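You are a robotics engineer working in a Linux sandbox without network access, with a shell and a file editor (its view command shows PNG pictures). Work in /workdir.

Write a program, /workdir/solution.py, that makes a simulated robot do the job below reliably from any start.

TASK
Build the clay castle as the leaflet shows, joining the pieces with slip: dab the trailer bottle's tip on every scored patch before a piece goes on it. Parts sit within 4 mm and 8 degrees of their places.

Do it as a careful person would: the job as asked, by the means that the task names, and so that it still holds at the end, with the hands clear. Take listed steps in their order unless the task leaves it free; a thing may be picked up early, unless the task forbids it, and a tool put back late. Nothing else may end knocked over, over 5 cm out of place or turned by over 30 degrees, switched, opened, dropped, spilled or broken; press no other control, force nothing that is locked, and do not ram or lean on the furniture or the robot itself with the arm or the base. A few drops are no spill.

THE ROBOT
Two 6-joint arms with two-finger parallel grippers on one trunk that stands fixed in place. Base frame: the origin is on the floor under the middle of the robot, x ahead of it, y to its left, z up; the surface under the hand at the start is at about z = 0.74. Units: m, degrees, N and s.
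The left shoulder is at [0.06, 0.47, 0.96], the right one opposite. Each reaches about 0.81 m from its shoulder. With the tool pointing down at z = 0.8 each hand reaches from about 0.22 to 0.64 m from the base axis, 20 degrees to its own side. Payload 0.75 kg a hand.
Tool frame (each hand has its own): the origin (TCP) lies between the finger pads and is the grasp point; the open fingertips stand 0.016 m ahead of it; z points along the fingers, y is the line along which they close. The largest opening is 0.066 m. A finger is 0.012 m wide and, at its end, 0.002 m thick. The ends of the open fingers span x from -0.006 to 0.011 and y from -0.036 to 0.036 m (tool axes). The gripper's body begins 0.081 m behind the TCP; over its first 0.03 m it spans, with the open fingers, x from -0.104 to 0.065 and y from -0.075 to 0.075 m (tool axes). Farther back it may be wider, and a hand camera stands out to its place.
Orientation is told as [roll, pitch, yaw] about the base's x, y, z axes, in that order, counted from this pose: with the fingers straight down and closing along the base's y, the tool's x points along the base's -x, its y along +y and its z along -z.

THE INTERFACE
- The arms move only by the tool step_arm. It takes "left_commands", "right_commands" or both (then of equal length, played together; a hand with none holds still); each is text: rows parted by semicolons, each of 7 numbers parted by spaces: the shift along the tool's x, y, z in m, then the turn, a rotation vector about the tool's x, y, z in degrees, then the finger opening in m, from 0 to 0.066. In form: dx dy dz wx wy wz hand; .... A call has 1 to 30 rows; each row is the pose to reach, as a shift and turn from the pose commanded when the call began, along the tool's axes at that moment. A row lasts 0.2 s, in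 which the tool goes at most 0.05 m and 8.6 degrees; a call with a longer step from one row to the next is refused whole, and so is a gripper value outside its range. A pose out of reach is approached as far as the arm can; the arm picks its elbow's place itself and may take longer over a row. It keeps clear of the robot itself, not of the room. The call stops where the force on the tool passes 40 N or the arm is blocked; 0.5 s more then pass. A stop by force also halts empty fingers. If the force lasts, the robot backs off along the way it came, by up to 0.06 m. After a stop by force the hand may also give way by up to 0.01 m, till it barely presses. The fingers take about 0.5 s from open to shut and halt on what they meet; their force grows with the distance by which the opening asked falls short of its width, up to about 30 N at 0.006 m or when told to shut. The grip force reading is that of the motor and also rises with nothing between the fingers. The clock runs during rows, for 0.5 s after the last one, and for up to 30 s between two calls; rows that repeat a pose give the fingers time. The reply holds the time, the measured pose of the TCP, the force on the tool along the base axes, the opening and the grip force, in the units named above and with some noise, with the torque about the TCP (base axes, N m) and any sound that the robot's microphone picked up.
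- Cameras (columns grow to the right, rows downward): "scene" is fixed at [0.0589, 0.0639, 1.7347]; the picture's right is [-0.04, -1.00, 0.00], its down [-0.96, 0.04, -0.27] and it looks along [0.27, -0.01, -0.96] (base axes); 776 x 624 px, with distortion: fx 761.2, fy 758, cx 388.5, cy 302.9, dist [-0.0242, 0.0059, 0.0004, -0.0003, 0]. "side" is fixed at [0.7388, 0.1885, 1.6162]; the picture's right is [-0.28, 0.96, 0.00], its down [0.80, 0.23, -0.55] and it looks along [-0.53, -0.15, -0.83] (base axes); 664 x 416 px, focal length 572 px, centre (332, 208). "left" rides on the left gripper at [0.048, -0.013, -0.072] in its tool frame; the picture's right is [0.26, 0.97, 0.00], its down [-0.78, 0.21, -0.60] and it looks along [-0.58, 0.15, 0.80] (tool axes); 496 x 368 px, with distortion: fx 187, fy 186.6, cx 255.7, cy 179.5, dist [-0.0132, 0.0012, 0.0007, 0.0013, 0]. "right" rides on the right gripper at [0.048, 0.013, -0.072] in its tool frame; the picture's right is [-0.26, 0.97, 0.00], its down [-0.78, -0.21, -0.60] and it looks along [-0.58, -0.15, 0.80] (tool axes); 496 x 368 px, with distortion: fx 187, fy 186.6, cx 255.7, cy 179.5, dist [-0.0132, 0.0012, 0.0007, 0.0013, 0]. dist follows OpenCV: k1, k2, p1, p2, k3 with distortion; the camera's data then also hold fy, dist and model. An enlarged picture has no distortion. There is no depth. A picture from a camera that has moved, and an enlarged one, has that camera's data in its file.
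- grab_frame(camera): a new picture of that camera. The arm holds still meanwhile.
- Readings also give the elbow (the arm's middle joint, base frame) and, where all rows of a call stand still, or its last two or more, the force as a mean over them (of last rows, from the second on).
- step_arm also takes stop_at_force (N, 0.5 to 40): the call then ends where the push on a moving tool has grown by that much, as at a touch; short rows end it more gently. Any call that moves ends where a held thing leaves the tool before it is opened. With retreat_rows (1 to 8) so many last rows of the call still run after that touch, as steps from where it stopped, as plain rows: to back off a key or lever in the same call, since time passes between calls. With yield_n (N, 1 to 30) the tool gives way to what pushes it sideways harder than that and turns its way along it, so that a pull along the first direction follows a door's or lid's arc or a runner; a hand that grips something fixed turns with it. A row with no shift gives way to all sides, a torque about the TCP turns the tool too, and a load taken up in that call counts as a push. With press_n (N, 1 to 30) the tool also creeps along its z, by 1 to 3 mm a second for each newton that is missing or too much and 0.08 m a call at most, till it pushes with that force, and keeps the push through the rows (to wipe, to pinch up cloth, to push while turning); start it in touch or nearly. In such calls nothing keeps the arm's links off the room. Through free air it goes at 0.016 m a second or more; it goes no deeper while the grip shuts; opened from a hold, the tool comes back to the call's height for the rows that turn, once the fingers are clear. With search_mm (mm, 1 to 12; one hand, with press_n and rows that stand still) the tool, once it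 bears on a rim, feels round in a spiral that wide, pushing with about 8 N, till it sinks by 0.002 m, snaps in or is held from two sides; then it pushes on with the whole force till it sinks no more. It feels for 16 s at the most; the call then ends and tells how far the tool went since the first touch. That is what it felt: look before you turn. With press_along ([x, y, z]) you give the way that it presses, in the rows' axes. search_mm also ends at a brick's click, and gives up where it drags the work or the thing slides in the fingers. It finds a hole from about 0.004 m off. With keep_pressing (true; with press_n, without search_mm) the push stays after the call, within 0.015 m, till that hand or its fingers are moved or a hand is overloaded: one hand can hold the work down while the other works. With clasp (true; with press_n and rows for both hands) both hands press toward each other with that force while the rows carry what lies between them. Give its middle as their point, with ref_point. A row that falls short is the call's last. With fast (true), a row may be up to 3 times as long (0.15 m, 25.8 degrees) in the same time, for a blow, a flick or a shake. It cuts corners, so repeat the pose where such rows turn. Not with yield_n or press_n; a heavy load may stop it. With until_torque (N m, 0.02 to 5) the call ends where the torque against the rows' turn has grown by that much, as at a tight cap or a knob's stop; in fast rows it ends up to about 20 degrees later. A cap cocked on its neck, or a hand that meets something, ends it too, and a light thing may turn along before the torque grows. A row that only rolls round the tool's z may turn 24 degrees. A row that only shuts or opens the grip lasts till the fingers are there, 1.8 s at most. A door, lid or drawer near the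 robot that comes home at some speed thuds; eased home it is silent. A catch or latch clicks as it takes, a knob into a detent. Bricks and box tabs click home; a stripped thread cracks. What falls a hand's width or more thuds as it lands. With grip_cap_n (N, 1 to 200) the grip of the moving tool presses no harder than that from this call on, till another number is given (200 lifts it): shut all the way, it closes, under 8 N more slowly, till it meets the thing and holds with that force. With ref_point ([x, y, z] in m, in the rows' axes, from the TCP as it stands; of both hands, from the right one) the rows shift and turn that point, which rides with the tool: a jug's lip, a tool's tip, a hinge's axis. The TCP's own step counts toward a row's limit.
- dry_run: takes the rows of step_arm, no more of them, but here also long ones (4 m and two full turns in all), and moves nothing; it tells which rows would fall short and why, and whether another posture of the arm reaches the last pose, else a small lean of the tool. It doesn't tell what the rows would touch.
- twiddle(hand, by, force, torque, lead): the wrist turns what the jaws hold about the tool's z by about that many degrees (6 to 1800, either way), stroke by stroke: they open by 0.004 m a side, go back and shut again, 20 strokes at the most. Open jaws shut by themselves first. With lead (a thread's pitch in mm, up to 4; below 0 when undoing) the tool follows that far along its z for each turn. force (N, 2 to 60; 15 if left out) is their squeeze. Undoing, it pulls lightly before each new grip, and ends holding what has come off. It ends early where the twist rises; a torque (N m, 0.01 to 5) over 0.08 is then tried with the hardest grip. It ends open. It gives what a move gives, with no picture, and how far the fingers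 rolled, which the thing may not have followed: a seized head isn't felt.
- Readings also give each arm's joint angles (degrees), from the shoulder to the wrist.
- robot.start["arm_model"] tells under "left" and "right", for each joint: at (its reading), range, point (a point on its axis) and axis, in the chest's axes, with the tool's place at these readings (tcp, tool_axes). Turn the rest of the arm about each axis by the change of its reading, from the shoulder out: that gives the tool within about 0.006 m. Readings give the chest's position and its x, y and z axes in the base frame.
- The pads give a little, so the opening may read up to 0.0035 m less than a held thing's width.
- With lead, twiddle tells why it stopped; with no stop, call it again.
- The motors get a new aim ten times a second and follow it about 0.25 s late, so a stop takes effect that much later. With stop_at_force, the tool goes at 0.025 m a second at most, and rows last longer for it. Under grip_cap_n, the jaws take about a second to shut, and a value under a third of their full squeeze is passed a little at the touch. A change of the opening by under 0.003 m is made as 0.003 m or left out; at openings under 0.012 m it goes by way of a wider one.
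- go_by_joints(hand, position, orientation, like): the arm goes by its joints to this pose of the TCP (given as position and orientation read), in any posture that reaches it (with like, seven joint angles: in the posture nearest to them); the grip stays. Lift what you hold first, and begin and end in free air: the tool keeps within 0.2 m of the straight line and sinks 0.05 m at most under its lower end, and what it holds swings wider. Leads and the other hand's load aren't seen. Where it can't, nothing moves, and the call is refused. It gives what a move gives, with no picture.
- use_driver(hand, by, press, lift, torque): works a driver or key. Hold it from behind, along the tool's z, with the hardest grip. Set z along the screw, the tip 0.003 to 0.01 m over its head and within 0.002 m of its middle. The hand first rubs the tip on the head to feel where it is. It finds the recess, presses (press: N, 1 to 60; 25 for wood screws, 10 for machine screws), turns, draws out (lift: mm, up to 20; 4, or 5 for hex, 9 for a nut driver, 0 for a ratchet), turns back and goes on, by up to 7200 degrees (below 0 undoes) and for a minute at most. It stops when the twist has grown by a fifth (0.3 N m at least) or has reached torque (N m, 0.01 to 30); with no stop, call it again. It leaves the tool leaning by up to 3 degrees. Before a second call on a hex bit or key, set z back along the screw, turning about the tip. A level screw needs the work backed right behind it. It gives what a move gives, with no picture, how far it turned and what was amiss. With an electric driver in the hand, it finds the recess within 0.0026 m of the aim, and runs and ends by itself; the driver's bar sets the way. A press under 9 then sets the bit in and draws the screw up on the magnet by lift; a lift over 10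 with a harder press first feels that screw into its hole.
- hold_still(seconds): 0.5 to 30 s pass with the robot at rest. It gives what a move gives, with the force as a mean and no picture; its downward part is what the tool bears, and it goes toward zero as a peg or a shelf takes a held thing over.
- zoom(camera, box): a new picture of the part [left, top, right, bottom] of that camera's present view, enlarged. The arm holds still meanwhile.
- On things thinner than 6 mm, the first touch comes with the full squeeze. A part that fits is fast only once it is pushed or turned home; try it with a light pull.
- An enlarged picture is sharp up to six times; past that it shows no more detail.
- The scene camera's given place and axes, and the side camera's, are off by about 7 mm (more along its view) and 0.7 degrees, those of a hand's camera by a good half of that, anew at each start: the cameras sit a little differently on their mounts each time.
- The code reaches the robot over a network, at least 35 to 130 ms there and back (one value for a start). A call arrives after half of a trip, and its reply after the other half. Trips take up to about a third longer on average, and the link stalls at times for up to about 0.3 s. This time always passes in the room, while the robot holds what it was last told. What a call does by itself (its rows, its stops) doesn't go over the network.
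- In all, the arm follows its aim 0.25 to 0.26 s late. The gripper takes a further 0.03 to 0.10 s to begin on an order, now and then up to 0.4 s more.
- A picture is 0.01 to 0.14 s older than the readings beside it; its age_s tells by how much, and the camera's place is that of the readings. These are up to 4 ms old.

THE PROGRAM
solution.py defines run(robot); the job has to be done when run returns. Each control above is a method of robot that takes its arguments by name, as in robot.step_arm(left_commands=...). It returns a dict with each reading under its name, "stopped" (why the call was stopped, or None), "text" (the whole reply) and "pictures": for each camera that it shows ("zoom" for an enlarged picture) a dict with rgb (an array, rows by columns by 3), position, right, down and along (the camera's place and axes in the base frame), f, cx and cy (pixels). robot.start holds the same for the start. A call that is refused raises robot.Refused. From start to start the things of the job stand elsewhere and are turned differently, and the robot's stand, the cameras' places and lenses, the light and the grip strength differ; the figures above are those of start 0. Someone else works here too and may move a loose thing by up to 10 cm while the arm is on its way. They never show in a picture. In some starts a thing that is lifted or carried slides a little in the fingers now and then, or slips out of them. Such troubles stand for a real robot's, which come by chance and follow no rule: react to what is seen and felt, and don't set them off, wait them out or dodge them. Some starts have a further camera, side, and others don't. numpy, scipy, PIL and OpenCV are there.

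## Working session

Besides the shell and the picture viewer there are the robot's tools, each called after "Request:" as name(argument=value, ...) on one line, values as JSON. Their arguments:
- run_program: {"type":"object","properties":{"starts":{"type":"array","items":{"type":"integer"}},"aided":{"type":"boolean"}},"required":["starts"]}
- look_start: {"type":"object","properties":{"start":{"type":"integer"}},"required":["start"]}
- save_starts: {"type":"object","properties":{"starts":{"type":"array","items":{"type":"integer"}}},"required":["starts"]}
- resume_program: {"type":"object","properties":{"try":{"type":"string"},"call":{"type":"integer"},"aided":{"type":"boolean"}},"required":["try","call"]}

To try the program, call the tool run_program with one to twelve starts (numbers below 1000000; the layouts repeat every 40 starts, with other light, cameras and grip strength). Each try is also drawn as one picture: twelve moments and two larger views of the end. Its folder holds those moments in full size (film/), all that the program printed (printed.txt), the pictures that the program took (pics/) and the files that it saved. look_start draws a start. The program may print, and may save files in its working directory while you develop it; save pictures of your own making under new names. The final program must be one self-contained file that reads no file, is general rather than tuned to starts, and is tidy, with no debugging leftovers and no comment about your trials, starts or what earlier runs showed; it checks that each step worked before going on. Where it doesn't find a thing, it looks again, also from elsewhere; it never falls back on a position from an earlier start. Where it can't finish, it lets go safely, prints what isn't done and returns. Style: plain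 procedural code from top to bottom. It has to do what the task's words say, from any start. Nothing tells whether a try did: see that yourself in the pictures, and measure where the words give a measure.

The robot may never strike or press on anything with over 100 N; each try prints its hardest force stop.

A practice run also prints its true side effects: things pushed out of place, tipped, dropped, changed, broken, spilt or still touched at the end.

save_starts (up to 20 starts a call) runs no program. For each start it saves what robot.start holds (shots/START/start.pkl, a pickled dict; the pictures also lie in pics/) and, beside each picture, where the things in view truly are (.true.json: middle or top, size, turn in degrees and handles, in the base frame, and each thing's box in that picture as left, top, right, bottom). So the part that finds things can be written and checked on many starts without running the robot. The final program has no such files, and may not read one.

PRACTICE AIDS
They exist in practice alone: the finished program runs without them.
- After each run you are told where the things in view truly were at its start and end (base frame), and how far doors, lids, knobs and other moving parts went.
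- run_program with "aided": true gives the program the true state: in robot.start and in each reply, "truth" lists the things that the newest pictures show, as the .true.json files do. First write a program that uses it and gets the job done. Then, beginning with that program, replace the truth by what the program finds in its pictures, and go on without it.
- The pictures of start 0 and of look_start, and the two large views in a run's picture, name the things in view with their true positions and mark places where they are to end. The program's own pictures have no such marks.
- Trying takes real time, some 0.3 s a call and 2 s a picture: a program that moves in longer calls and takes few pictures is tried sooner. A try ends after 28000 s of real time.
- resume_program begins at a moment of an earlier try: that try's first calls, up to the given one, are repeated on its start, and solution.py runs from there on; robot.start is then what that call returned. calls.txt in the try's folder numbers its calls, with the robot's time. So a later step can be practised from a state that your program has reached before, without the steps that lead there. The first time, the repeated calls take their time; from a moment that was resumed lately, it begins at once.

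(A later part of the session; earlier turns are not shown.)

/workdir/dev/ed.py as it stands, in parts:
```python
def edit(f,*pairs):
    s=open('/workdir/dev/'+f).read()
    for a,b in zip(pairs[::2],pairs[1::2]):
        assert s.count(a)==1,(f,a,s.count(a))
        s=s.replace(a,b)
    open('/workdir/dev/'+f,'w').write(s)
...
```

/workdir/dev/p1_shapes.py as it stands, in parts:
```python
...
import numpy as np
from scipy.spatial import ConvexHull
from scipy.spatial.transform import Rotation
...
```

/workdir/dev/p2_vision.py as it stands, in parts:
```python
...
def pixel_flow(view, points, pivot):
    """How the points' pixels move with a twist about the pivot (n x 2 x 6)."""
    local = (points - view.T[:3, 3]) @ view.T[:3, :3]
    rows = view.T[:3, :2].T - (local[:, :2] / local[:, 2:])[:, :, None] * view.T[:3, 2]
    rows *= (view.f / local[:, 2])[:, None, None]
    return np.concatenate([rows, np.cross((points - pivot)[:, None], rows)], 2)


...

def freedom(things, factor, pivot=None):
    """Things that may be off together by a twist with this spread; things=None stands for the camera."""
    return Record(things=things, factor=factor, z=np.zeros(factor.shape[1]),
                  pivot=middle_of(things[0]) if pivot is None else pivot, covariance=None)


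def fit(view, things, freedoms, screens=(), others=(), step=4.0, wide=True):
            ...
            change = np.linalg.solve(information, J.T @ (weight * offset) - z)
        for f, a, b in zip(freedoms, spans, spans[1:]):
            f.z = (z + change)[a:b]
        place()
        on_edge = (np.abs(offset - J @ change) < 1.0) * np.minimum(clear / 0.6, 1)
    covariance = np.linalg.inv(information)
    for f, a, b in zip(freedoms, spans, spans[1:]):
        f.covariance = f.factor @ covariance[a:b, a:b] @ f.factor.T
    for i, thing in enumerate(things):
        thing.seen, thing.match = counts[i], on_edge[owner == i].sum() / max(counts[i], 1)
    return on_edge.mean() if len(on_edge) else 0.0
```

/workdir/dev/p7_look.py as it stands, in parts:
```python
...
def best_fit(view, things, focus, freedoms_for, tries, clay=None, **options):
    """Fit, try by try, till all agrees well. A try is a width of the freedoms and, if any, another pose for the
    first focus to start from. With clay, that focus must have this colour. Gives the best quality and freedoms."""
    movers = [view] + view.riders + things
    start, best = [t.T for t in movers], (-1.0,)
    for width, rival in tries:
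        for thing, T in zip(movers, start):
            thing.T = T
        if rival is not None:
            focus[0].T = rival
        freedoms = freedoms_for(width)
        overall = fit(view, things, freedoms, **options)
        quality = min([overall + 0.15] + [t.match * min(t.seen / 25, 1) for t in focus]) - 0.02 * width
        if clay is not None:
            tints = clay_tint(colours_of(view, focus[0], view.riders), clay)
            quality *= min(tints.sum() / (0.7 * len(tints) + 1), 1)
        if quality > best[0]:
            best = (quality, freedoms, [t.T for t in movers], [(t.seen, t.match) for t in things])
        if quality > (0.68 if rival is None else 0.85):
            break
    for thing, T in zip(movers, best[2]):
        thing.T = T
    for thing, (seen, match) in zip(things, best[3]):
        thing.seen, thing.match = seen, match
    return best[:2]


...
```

```bash
cd /workdir && cat dev/z_debug.py dev/score.py dev/ov.py dev/rp.py
```

```text
# ================================================================ DEV ONLY
import pickle, time, io, traceback, builtins
LOG = open('log.txt', 'w')
np.set_printoptions(precision=1, suppress=True, linewidth=200)
D = Record(n=0, truth={}, depth=0, pics=0, fits=[], calls=0)
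DN = {'castle floor': 'floor', 'gate wall': 'gate wall', 'window wall': 'window wall', 'short wall': 'short wall',
      'round tower': 'tower', 'cone roof': 'cone', 'battlement roof': 'roof', 'square turret': 'turret',
      'pyramid spire': 'spire', 'slip trailer bottle': 'bottle', 'trailer stand': 'stand', 'clay pieces board': 'board'}


def say(*a):
    print(f"[{WORLD.time:5.0f} c{D.calls} p{D.pics}]", *a, flush=True, file=LOG)


def print(*a, **k):
    builtins.print(*a, **k)
    if "file" not in k:
        builtins.print("!!!!", *a, file=LOG)


class DRobot:
    def __init__(s, r):
        s.r, s.start, s.Refused = r, r.start, r.Refused

    def __getattr__(s, name):
        def call(**k):
            reply = getattr(s.r, name)(**k)
            D.calls += 1
            D.pics += len(reply.get("pictures") or {})
            if reply.get("truth"):
                D.truth = reply["truth"]
            D.reply = reply
            return reply
        return call


class DPickler(pickle.Pickler):
    def persistent_id(s, o):
        if isinstance(o, DRobot):
            return ("robot", 0)
        if isinstance(o, Record):
            for k, v in SHAPES.items():
                if o is v and (k != "floor" or v.height < 0.02):
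                    return ("shape", k)
            if o is PLATFORM or o is TABLE:
                return ("fixed", o.kind)
        if isinstance(o, np.ndarray) and o.dtype == np.uint8 and o.ndim == 3:
            return ("rgb", 0)


def dumps(*extra):
    f = io.BytesIO()
    DPickler(f).dump((vars(WORLD), extra))
    return f.getvalue()


def overlay(view, things, name):
    im = view.rgb[..., ::-1].copy()
    for t in things + view.riders:
        col = (0, 255, 0) if among(t, view.riders) else (255, 0, 0) if getattr(t, "match", 1) > 0.5 else (0, 0, 255)
        for u in edge_points(view, t, 5, things, without(view.riders, t))[1]:
            cv2.circle(im, tuple(int(n) for n in np.round(u * 4)), 3, col, -1, cv2.LINE_AA, 2)
    cv2.imwrite(name, im, [cv2.IMWRITE_JPEG_QUALITY, 80])


def tw(A, B):
    t = twist_between(A, B)
    return f"{t[:3] / MM}{t[3:] / DEG}".replace("  ", " ")


def truth_vs(thing, ref):
    """error of my relative position thing-ref against the truth (mm)"""
    def centre(t):
        c = corners_of(t) if t.kind != "floor" else apply(t.T, [[0, -.0065, .005]])
        return (c.min(0) + c.max(0)) / 2
    got = []
    for t in (thing, ref):
        c = [np.array(x["centre"]) for x in D.truth if DN.get(x["name"]) == t.kind]
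        if not c:
            return ""
        got.append(min(c, key=lambda p: np.linalg.norm(p - centre(t))) - centre(t))
    return f"true-mine {(got[0] - got[1]) / MM}"


_best_fit, _hand_view, _look = best_fit, hand_view, look


def best_fit(*a, **k):
    r = _best_fit(*a, **k)
    D.fits.append(r[0])
    return r


def hand_view(*a, **k):
    D.view = _hand_view(*a, **k)
    return D.view


def look(arm, focus, points, least=0.5, rivals=()):
    D.n += 1
    D.fits, t0 = [], time.process_time()
    state = dumps(arm, focus, points, least, rivals)
    tool, grip, before = tool_at(arm), arm.grip, [t.T for t in focus]
    D.view = None
    try:
        return _look(arm, focus, points, least, rivals)
    finally:
        if D.view is not None:
            s = f"L{D.n} {arm.name[0]} q{'/'.join('%.2f' % q for q in D.fits)} {time.process_time() - t0:.1f}s tool{tw(tool, tool_at(arm))}"
            for t, T in zip(focus, before):
                s += f" {t.kind}({getattr(t, 'seen', 0)},{getattr(t, 'match', 0):.2f}){tw(T, t.T)}"
            if len(focus) == 2:
                s += " " + truth_vs(*focus)
            if arm.held is not None:
                arm.held.T = tool_at(arm) @ arm.grip
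                s += f" held({getattr(arm.held, 'seen', 0)}){tw(grip, arm.grip)} {truth_vs(arm.held, WORLD.floor)}"
            say(s, *[f"MISSED {t.kind}({t.seen},{t.match:.2f})" for t in getattr(D.view, "things", []) if t.missed])
            p = D.reply["pictures"]["zoom"]
            pickle.dump((state, {k: v for k, v in p.items() if k != "rgb"}, cv2.imencode(".png", p["rgb"])[1], D.truth),
                        open(f"L{D.n:03d}.pkl", "wb"))
            overlay(D.view, getattr(D.view, "things", []), f"L{D.n:03d}.jpg")


def traced(name, describe, result=lambda r: ""):
    inner = globals()[name]

    def outer(*a, **k):
        if describe:
            say(name, describe(*a, **k))
        t0 = time.process_time()
        r = inner(*a, **k)
        if result(r) or time.process_time() - t0 > 3 and not describe:
            say(" ", name, "->", result(r), f"{time.process_time() - t0:.1f}s")
        return r
    globals()[name] = outer


def tilt_deg(tool):
    return round(float(np.arccos(np.clip(-tool[2, 2], -1, 1)) / DEG))


traced("pick", lambda p, c: f"{p.kind} {c.arm.name} tilt {tilt_deg(p.T @ c.grasp)} at {p.T[:3, 3] / MM} cost {c.cost:.1f}")
traced("join", lambda a, s: s.kind)
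traced("put_down", lambda a, anchor, *r, **k: f"{a.held.kind} on {anchor.kind}")
traced("dab_patch", lambda a, spots: f"{spots[0] / MM} grip {tilt_deg(a.grip @ pose(TOOL_DOWN) @ pose(TOOL_DOWN))} in view {tip_in_view(a, a.grip)}")
traced("touch_down", None, lambda r: f"{r / MM:.1f}")
traced("find_fingers", None, lambda r: str(r))
traced("route", None)
traced("bottle_carry", None)
traced("clear_away", lambda *a: "")
traced("is_bare", None, lambda r: "BARE" * int(r))
traced("review", lambda s: s.kind)
traced("recover", lambda: "")
_settle, _set_fingers, _locate, _build_round, _release = settle, set_fingers, locate, build_round, release


def settle(arm, goal, before=(), way=UP, touch=False):
    r = _settle(arm, goal, before, way, touch)
    say(f"    settle{' touch' * touch} miss", tw(tool_at(arm, goal), tool_at(arm)), "F", D.reply[arm.name + "_ft_force"])
    return r


def set_fingers(arm, opening):
    _set_fingers(arm, opening)
    say(f"    fingers {opening / MM:.1f} -> {arm.opening / MM:.1f}")


def locate(plan, check):
    D.n += 1
    t0 = time.process_time()
    pickle.dump((dumps(check), (plan.T, plan.f, *plan.centre), cv2.imencode(".png", plan.rgb)[1]),
                open(f"P{D.n:03d}.pkl", "wb"))
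    _locate(plan, check)
    say(f"P{D.n} {time.process_time() - t0:.1f}s lost {[t.kind for t in WORLD.things if t.lost]} tipped",
        [(t.kind, round(float(tilt_of(t.T) / DEG))) for t in present() if not t.flat or tilt_of(t.T) > 0.1], "unknown",
        [t.kind for t in WORLD.pieces if not t.known])
    overlay(plan, present() + [WORLD.board, WORLD.leaflet], f"P{D.n:03d}.jpg")


def build_round(steps):
    say("ROUND", [s.kind for s in steps])
    open(f"W{D.calls:04d}.pkl", "wb").write(dumps())
    _build_round(steps)
    if PULL and all(s.joined for s in steps):
        for s in steps:
            pull_test(s)


def release(arm, place):
    D.last_release = (arm, arm.grip, arm.width)
    _release(arm, place)


_confirm = confirm


def confirm(arm, step, piece):
    step.held_as = D.last_release
    return _confirm(arm, step, piece)


def pull_test(step):
    arm, grip, width = step.held_as
    wait_till(step.joined + 35)
    use_arm(arm)
    floor = WORLD.floor
    arm.asked = min(width + 11 * MM, WIDEST)
    for _ in range(2):
        approach(arm, shifted(floor.T @ step.seat @ inverse(grip), 0.04 * UP))
        look(arm, [floor], corners_of(floor))
    tool = floor.T @ step.seat @ inverse(grip)
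    for _ in range(2):
        settle(arm, joints_for(arm, shifted(tool, 1 * MM * UP)))
    set_fingers(arm, 0)
    q0, cmd, z0 = arm.q, arm.command, tool_at(arm)[2, 3]
    def state():
        tr = WORLD.robot.grab_frame(camera=arm.name)["truth"]
        f = [t for t in tr if t["name"] == "castle floor"]
        p = [t for t in tr if DN.get(t["name"]) == step.kind]
        p = min(p, key=lambda t: np.linalg.norm(np.array(t["centre"]) - (floor.T @ step.seat)[:3, 3])) if p else None
        return (f[0]["centre"][2] if f else np.nan), (p["centre"][2] if p else np.nan)
    a = state()
    drive(arm, [(joints_for(arm, shifted(tool_at(arm), 16 * MM * UP)), 6)])
    b = state()
    print("PULL", step.kind, "tool %.0f floor %.0f piece %.0f" % ((tool_at(arm)[2, 3] - z0) / MM, (b[0] - a[0]) / MM, (b[1] - a[1]) / MM))
    drive(arm, [(q0, 6)])
    set_fingers(arm, min(width + 11 * MM, WIDEST))
    back_off(arm, 0.05 * UP)


def run(robot):
    robot = DRobot(robot)
    begin(robot)
    try:
        work(robot)
        pickle.dump(robot.grab_frame(camera="scene").get("truth"), open("end.pkl", "wb"))
    except Stop:
        pass
    except Exception:
        traceback.print_exc(file=LOG)
        print(traceback.format_exc()[-300:])
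    say("END")


class Stop(Exception):
    pass


_recover = recover


def recover():
    D.depth += 1
    if D.depth > MAX_RECOVER:
        raise Stop
    _recover()


MAX_RECOVER = 5
PULL = True
import sys,glob,pickle,numpy as np
np.set_printoptions(precision=1,suppress=True,linewidth=220)
W={'window wall':[(0,22,90)],'gate wall':[(0,-22,90)],'short wall':[(-37,0,0),(37,0,0)],'battlement roof':[(0,0,90)],'square turret':[(0,0,0)],'pyramid spire':[(0,0,0)],'round tower':[(-68.3,0,0),(68.3,0,0)],'cone roof':[(-68.3,0,0),(68.3,0,0)]}
Z={'window wall':33,'gate wall':33,'short wall':33,'battlement roof':70,'square turret':85,'pyramid spire':116,'round tower':40,'cone roof':96}
def score(truth):
    f=[t for t in truth if t['name']=='castle floor'][0];a=np.radians(f['yaw']);R=np.array([[np.cos(a),-np.sin(a),0],[np.sin(a),np.cos(a),0],[0,0,1]]);out=[]
    for t in truth:
        if t['name'] in W:
            p=(np.array(t['centre'])-f['centre'])@R*1000+[0,-6.5,0]
            x,y,_=min(W[t['name']],key=lambda w:abs(w[0]-p[0]));e=p-[x,y,Z[t['name']]]
            turn=(t['yaw']-f['yaw']+45)%90-45 if t['name'] not in('round tower','cone roof') else 0
            out.append((t['name'].split()[0][:4],e,turn,t['tilt']))
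    return out
if __name__=='__main__':
  for d in sorted(sum([glob.glob('/workdir/runs/%03d_*'%int(r)) for r in sys.argv[1:]],[])):
    try: truth=pickle.load(open(d+'/end.pkl','rb'))
    except FileNotFoundError: truth=pickle.load(open(sorted(glob.glob(d+'/L*.pkl'))[-1],'rb'))[3]
    o=score(truth)
    print(d.split('/')[-1],len(o),'max %.1f mm %.0f deg tilt %.0f |'%(max(np.linalg.norm(e) for _,e,_,_ in o),max(abs(t) for _,_,t,_ in o),max(t for *_,t in o)),' '.join('%s(%.1f,%.1f,%.1f)'%(n,*e) for n,e,_,_ in o if np.linalg.norm(e)>1.8))
import sys,cv2,numpy as np,glob
sys.path.insert(0,'/workdir')
from mont import mont
# ov.py cols scale run:n run:n ...
ims=[]
for a in sys.argv[3:]:
    run,n=a.split(':');r,s=run.split('_');f=glob.glob('/workdir/runs/%03d_start%s/[LP]%03d.jpg'%(int(r),s,int(n)))[0]
    im=(255*(cv2.imread(f)/255.)**.7).astype(np.uint8);cv2.putText(im,a,(5,20),0,.6,(0,255,255),2);ims.append(im)
mont(ims,'/tmp/a.png',int(sys.argv[1]),float(sys.argv[2]))
exec(open('/workdir/dev/dbg.py').read())
import io
class Rob:
    class Refused(Exception): pass
class U(pickle.Unpickler):
    def persistent_load(s,p):
        return {'robot':lambda:Rob(),'shape':lambda:SHAPES[p[1]],'fixed':lambda:{'platform':PLATFORM,'table':TABLE}[p[1]],'rgb':lambda:None}[p[0]]()
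FLOOR0=SHAPES['floor']
def restore(state):
    SHAPES['floor']=FLOOR0
    w,extra=U(io.BytesIO(state)).load();vars(WORLD).clear();vars(WORLD).update(w);SHAPES['floor']=WORLD.floor.shape;return extra
def rundir(run): return glob.glob('/workdir/runs/%s*'%run)[0] if not os.path.isdir('/workdir/runs/'+run) else '/workdir/runs/'+run
def load_look(run,n):
    state,meta,png,truth=pickle.load(open('%s/L%03d.pkl'%(rundir(run),n),'rb'))
    args=restore(state);pic=dict(meta,rgb=cv2.imdecode(png,1))
    WORLD.robot.zoom=lambda **k:{'pictures':{'zoom':pic}}
    return args,truth
def load_plan(run,n):
    state,cam,jpg=pickle.load(open('%s/P%03d.pkl'%(rundir(run),n),'rb'))
    args=restore(state);return make_view(cv2.imdecode(jpg,1),*cam),args[0]
def tw(A,B):
    t=twist_between(A,B);return '%s%s'%((t[:3]/MM).round(1),(t[3:]/DEG).round(1))
def cached_plan(s):
    jpg,cam,B,L,lay=pickle.load(open('/workdir/plans/%d.pkl'%s,'rb'))
    return make_view(cv2.imdecode(jpg,1),*cam),body('board',B),body('leaflet',L),lay
```

```bash
cd /workdir && cat dev/ed.py dev/dbg.py && sed -i 's/^PULL = True/PULL = False/' dev/z_debug.py && python3 - <<'E'
import sys; sys.path.insert(0,'dev')
from ed import *
edit('dev/p2_vision.py','''    for i, thing in enumerate(things):
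        thing.seen, thing.match = counts[i], on_edge[owner == i].sum() / max(counts[i], 1)
''','''    for i, thing in enumerate(things):
        own = owner == i
        thing.seen, thing.match = counts[i], on_edge[own].sum() / max(counts[i], 1)
        thing.firm = firmness(view, points[own], normals[own], on_edge[own])
''')
edit('dev/p2_vision.py','''def freedom(things''','''def firmness(view, points, normals, on_edge):
    """The share of edge points that lie on an edge, among those that fix the worst fixed level direction."""
    pull = np.einsum("ni,nik->nk", normals, pixel_flow(view, points, view.T[:3, 3])[:, :, :2])
    pull *= ((points - view.T[:3, 3]) @ view.T[:3, 2] / view.f)[:, None]
    return eigvalsh(pull.T @ (pull * on_edge[:, None]), pull.T @ pull + 5 * np.eye(2))[0]


def freedom(things''')
edit('dev/p1_shapes.py','from scipy.spatial import','from scipy.linalg import eigvalsh\nfrom scipy.spatial import')
edit('dev/p7_look.py','[(t.seen, t.match) for t in things])','[(t.seen, t.match, t.firm) for t in things])','''    for thing, (seen, match) in zip(things, best[3]):
        thing.seen, thing.match = seen, match
''','''    for thing, marks in zip(things, best[3]):
        thing.seen, thing.match, thing.firm = marks
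''')
E
./build.sh; grep -n "L9[0-9] \|L8[0-9] \|join\|!!!!" runs/032_start40/log.txt | tail -32 | cut -c1-230
```

```text
def edit(f,*pairs):
    s=open('/workdir/dev/'+f).read()
    for a,b in zip(pairs[::2],pairs[1::2]):
        assert s.count(a)==1,(f,a,s.count(a))
        s=s.replace(a,b)
    open('/workdir/dev/'+f,'w').write(s)
def between(f,a,b=None):
    s=open('/workdir/dev/'+f).read();i=s.index(a);return s[i:s.index(b,i) if b else None]
import sys,os,glob,pickle,json,time
sys.path.insert(0,'/workdir');sys.path.insert(0,'/workdir/dev')
for _f in sorted(glob.glob('/workdir/dev/p[0-9a]_*.py')): exec(compile(open(_f).read(),_f,'exec'))
from mont import mont
from data import load
np.set_printoptions(precision=3,suppress=True,linewidth=200)
NAMES={'castle floor':'floor','gate wall':'gate wall','window wall':'window wall','short wall':'short wall','round tower':'tower','cone roof':'cone','battlement roof':'roof','square turret':'turret','pyramid spire':'spire','slip trailer bottle':'bottle','trailer stand':'stand','clay pieces board':'board'}
def truth_bodies(ts,all=False):
    out={}
    for t in ts:
        if t['name'] in NAMES and (all or t['tilt']<3):
            k=NAMES[t['name']];R=rot_z(t['yaw']*DEG);b=body(k,pose(R,np.array(t['centre'])-R@SHAPES[k].middle));b.tilt=t['tilt'];b.c=np.array(t['centre'])
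            if t['tilt']<3: b.T[2,3]=t['foot_top_z'][0]
            out[(k,tuple(np.round(t['centre'],2)))]=b
    return list(out.values())
def draw(view,things,k=2,screens=(),step=3,box=None,gamma=0.8,color=(0,0,255)):
    im=cv2.resize((255*(view.rgb[...,::-1]/255.)**gamma).astype(np.uint8),None,fx=k,fy=k,interpolation=cv2.INTER_CUBIC)
    for t in things:
        for u in edge_points(view,t,step,things,screens)[1]:
            cv2.circle(im,tuple(np.round(((u+.5)*k-.5)*4).astype(int)),3,color,-1,cv2.LINE_AA,2)
    if box: im=im[int(box[1]*k):int(box[3]*k),int(box[0]*k):int(box[2]*k)]
    return im
def mosaic_of(s):
    log=load(s)[0];raw=view_of(log[0]['pic']);board=find_board(raw)
    c=board.T[:2,3];m=plan_view(raw.T[:3,3],c-[0.2,0.42],c+[0.32,0.56],0.6*MM);paint(m,raw);like=m.rgb.copy()
    for e in log:
        if e['tag']=='tile': paint(m,view_of(e['pic']),like)
    allt={}
    for e in log:
        for t in e['truth'] or []: allt[t['name'],tuple(np.round(t['centre'],2))]=t
    return m,board,list(allt.values())
2220 solution.py
279:[  503 c305 p99] L83 r q0.82/0.75 0.1s tool[-0. -0.3 -0.2][-0. 0. -0.] floor(229,0.77)[0.2 0.4 0. ][ 0. -0. -0.] held(276)[2.2 0.4 4.1][-0.1 0.1 0.2] true-mine [0.3 1.7 0.7]
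282:[  508 c307 p100] L84 r q0.88/0.86 0.1s tool[ 0.3 0.3 -0. ][-0.1 0.1 -0.1] stand(91,0.88)[ 0.3 -0.2 -0. ][ 0. -0. -0.] held(236)[ 1.2 0.5 -0.1][-0.4 0.7 -0.4] true-mine [-0.4  1.5  0.3]
284:[  510 c309 p101] L85 r q0.89/0.84 0.1s tool[0. 0.1 0.1][-0. -0. -0.] stand(89,0.86)[ 0.2 0.1 -0. ][ 0. -0. -0.] held(238)[0. 0. 0.][-0.1 0. -0.1] true-mine [-0.5  1.1  1.3]
290:[  527 c316 p102] L86 r q0.66 0.3s tool[-0.8 0.7 0.2][-0.2 -0.4 0.1] roof(519,0.68)[ 0.5 -0.9 -0. ][ 0.  0.1 -0.5]
292:[  530 c318 p103] L87 r q0.67 0.2s tool[-0.2 -0.  0.2][-0. -0. 0.] roof(501,0.69)[-0.2 -0. -0. ][-0. 0. 0.]
295:[  534 c321 p103] join roof
297:[  545 c324 p104] L88 r q0.67/0.75 0.2s tool[0.3 0.2 0.1][ 0.1 -0.1 0.1] floor(308,0.77)[-0.4 0.1 -0. ][-0.1 -0.  0.1] held(589)[-0.3 -0.2 0.3][-0.6 0.1 -0.1] true-mine [-0.7  0.7  1.5]
299:[  548 c326 p105] L89 r q0.67/0.64 0.3s tool[-0.2 0.1 -0.1][-0.1 -0.  0. ] floor(272,0.66)[ 0.2 -0.3 0. ][0. 0. 0.2] held(594)[-0.1 -0.1 -0. ][ 0.2 -0.  0. ] true-mine [-0.1  0.5  1.5]
303:[  552 c330 p106] L90 r q0.67 0.3s tool[-0.2 0.2 0.4][-0.1 -0. -0.1] roof(447,0.70)[-0.4 -0.2 -0.1][ 0.1 0. -0.1] floor(269,0.69)[-0.2 -0.2 0. ][0. 0. 0.2] true-mine [0.2 0.2 0.6]
304:[  554 c332 p107] L91 r q0.64 0.3s tool[ 0.2 -0.2 -0.1][0.1 0.1 0. ] roof(473,0.67)[-0.6 0.4 -0. ][-0. -0.1 -0.2] floor(136,0.66)[-0.4 -0.  0. ][-0.  0. -0.2] true-mine [ 0.3 -0.3  0.7]
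306:[  592 c336 p108] L92 r q0.65 0.2s tool[-0. 0. 0.][ 0.1 -0.  0.1] floor(636,0.67)[-0.1 0.2 -0. ][-0.1 0. -0.1]
308:[  594 c338 p109] L93 r q0.64 0.2s tool[-0.  0.  0.1][ 0. 0. -0.] floor(642,0.66)[ 0.  0.1 -0. ][-0. -0. 0.]
312:!!!! PULL roof tool 2 floor 2 piece 2
317:[  611 c349 p112] L94 r q0.89 0.1s tool[-0.3 -0.2 -0.9][-0.1 0.2 -0.1] bottle(177,0.91)[-0.4 -0.  0.3][-0.3 0.1 0. ]
321:[  621 c354 p113] L95 r q0.80/0.58 0.2s tool[ 0. -0.4 1.3][-0.  0.1 -0. ] floor(169,0.60)[-1.2 -0.8 -0. ][-0. -0. 0.] held(270)[-0.4 -0.2 0.6][-0.1 0.1 -0.3] true-mine [ 0.2  8.  -1.3]
323:[  623 c356 p114] L96 r q0.83/0.51 0.2s tool[ 0.1 0.8 -0.4][ 0.1 -0.  0.1] floor(167,0.53)[ 0.2 -3.4 -0. ][-0.1 0. -0.6] held(270)[-0. -0. -0.][-0.1 -0. -0.1] true-mine [-0.   4.6 -0.9]
330:[  634 c362 p115] L97 r q0.85/0.64 0.2s tool[-0.2 -1.5 0.6][-0.1 0.1 -0. ] floor(176,0.66)[-0.3 3. -0. ][-0. -0.  0.4] held(260)[ 0.1 0. -0. ][-0.  0. -0.1] true-mine [ 1.   8.6 -2. ]
333:[  639 c364 p116] L98 r q0.88/0.91 0.1s tool[ 0.1 0.2 -1.2][-0.1 0. -0. ] stand(93,0.93)[-0.1 -0.1 0. ][ 0. -0. -0.] held(232)[0.8 0. 0.1][0. 0.3 0.1] true-mine [0.5 4.  0.6]
335:[  641 c366 p117] L99 r q0.88/0.85 0.1s tool[ 0.1 -0.  0. ][-0. -0. 0.] stand(89,0.87)[-0.2 0.  0. ][0. 0. 0.] held(234)[ 0.1 -0.1 -0. ][-0.  0. -0.1] true-mine [1.  3.8 0.4]
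346:[  665 c378 p119] join turret
363:!!!! PULL turret tool 5 floor 4 piece 5
419:[  831 c455 p141] join spire
436:[  865 c473 p147] join tower
437:!!!! 866 s: the left hand lost its hold
448:[  888 c490 p156] join tower
467:[  924 c510 p162] join tower
496:!!!! PULL tower tool 7 floor 5 piece 8
505:!!!! PULL tower tool 6 floor 4 piece 5
509:!!!! 1014 s: no grasp takes the cone to its place
514:!!!! 1024 s: no grasp takes the cone to its place
519:!!!! 1024 s: no grasp takes the cone to its place
524:!!!! 1024 s: no grasp takes the cone to its placeTraceback (most recent call last):
  File "<stdin>", line 3, in <module>
  File "/workdir/dev/ed.py", line 2, in edit
    s=open('/workdir/dev/'+f).read()
      ~~~~^^^^^^^^^^^^^^^^^^^
FileNotFoundError: [Errno 2] No such file or directory: '/workdir/dev/dev/p2_vision.py'
```

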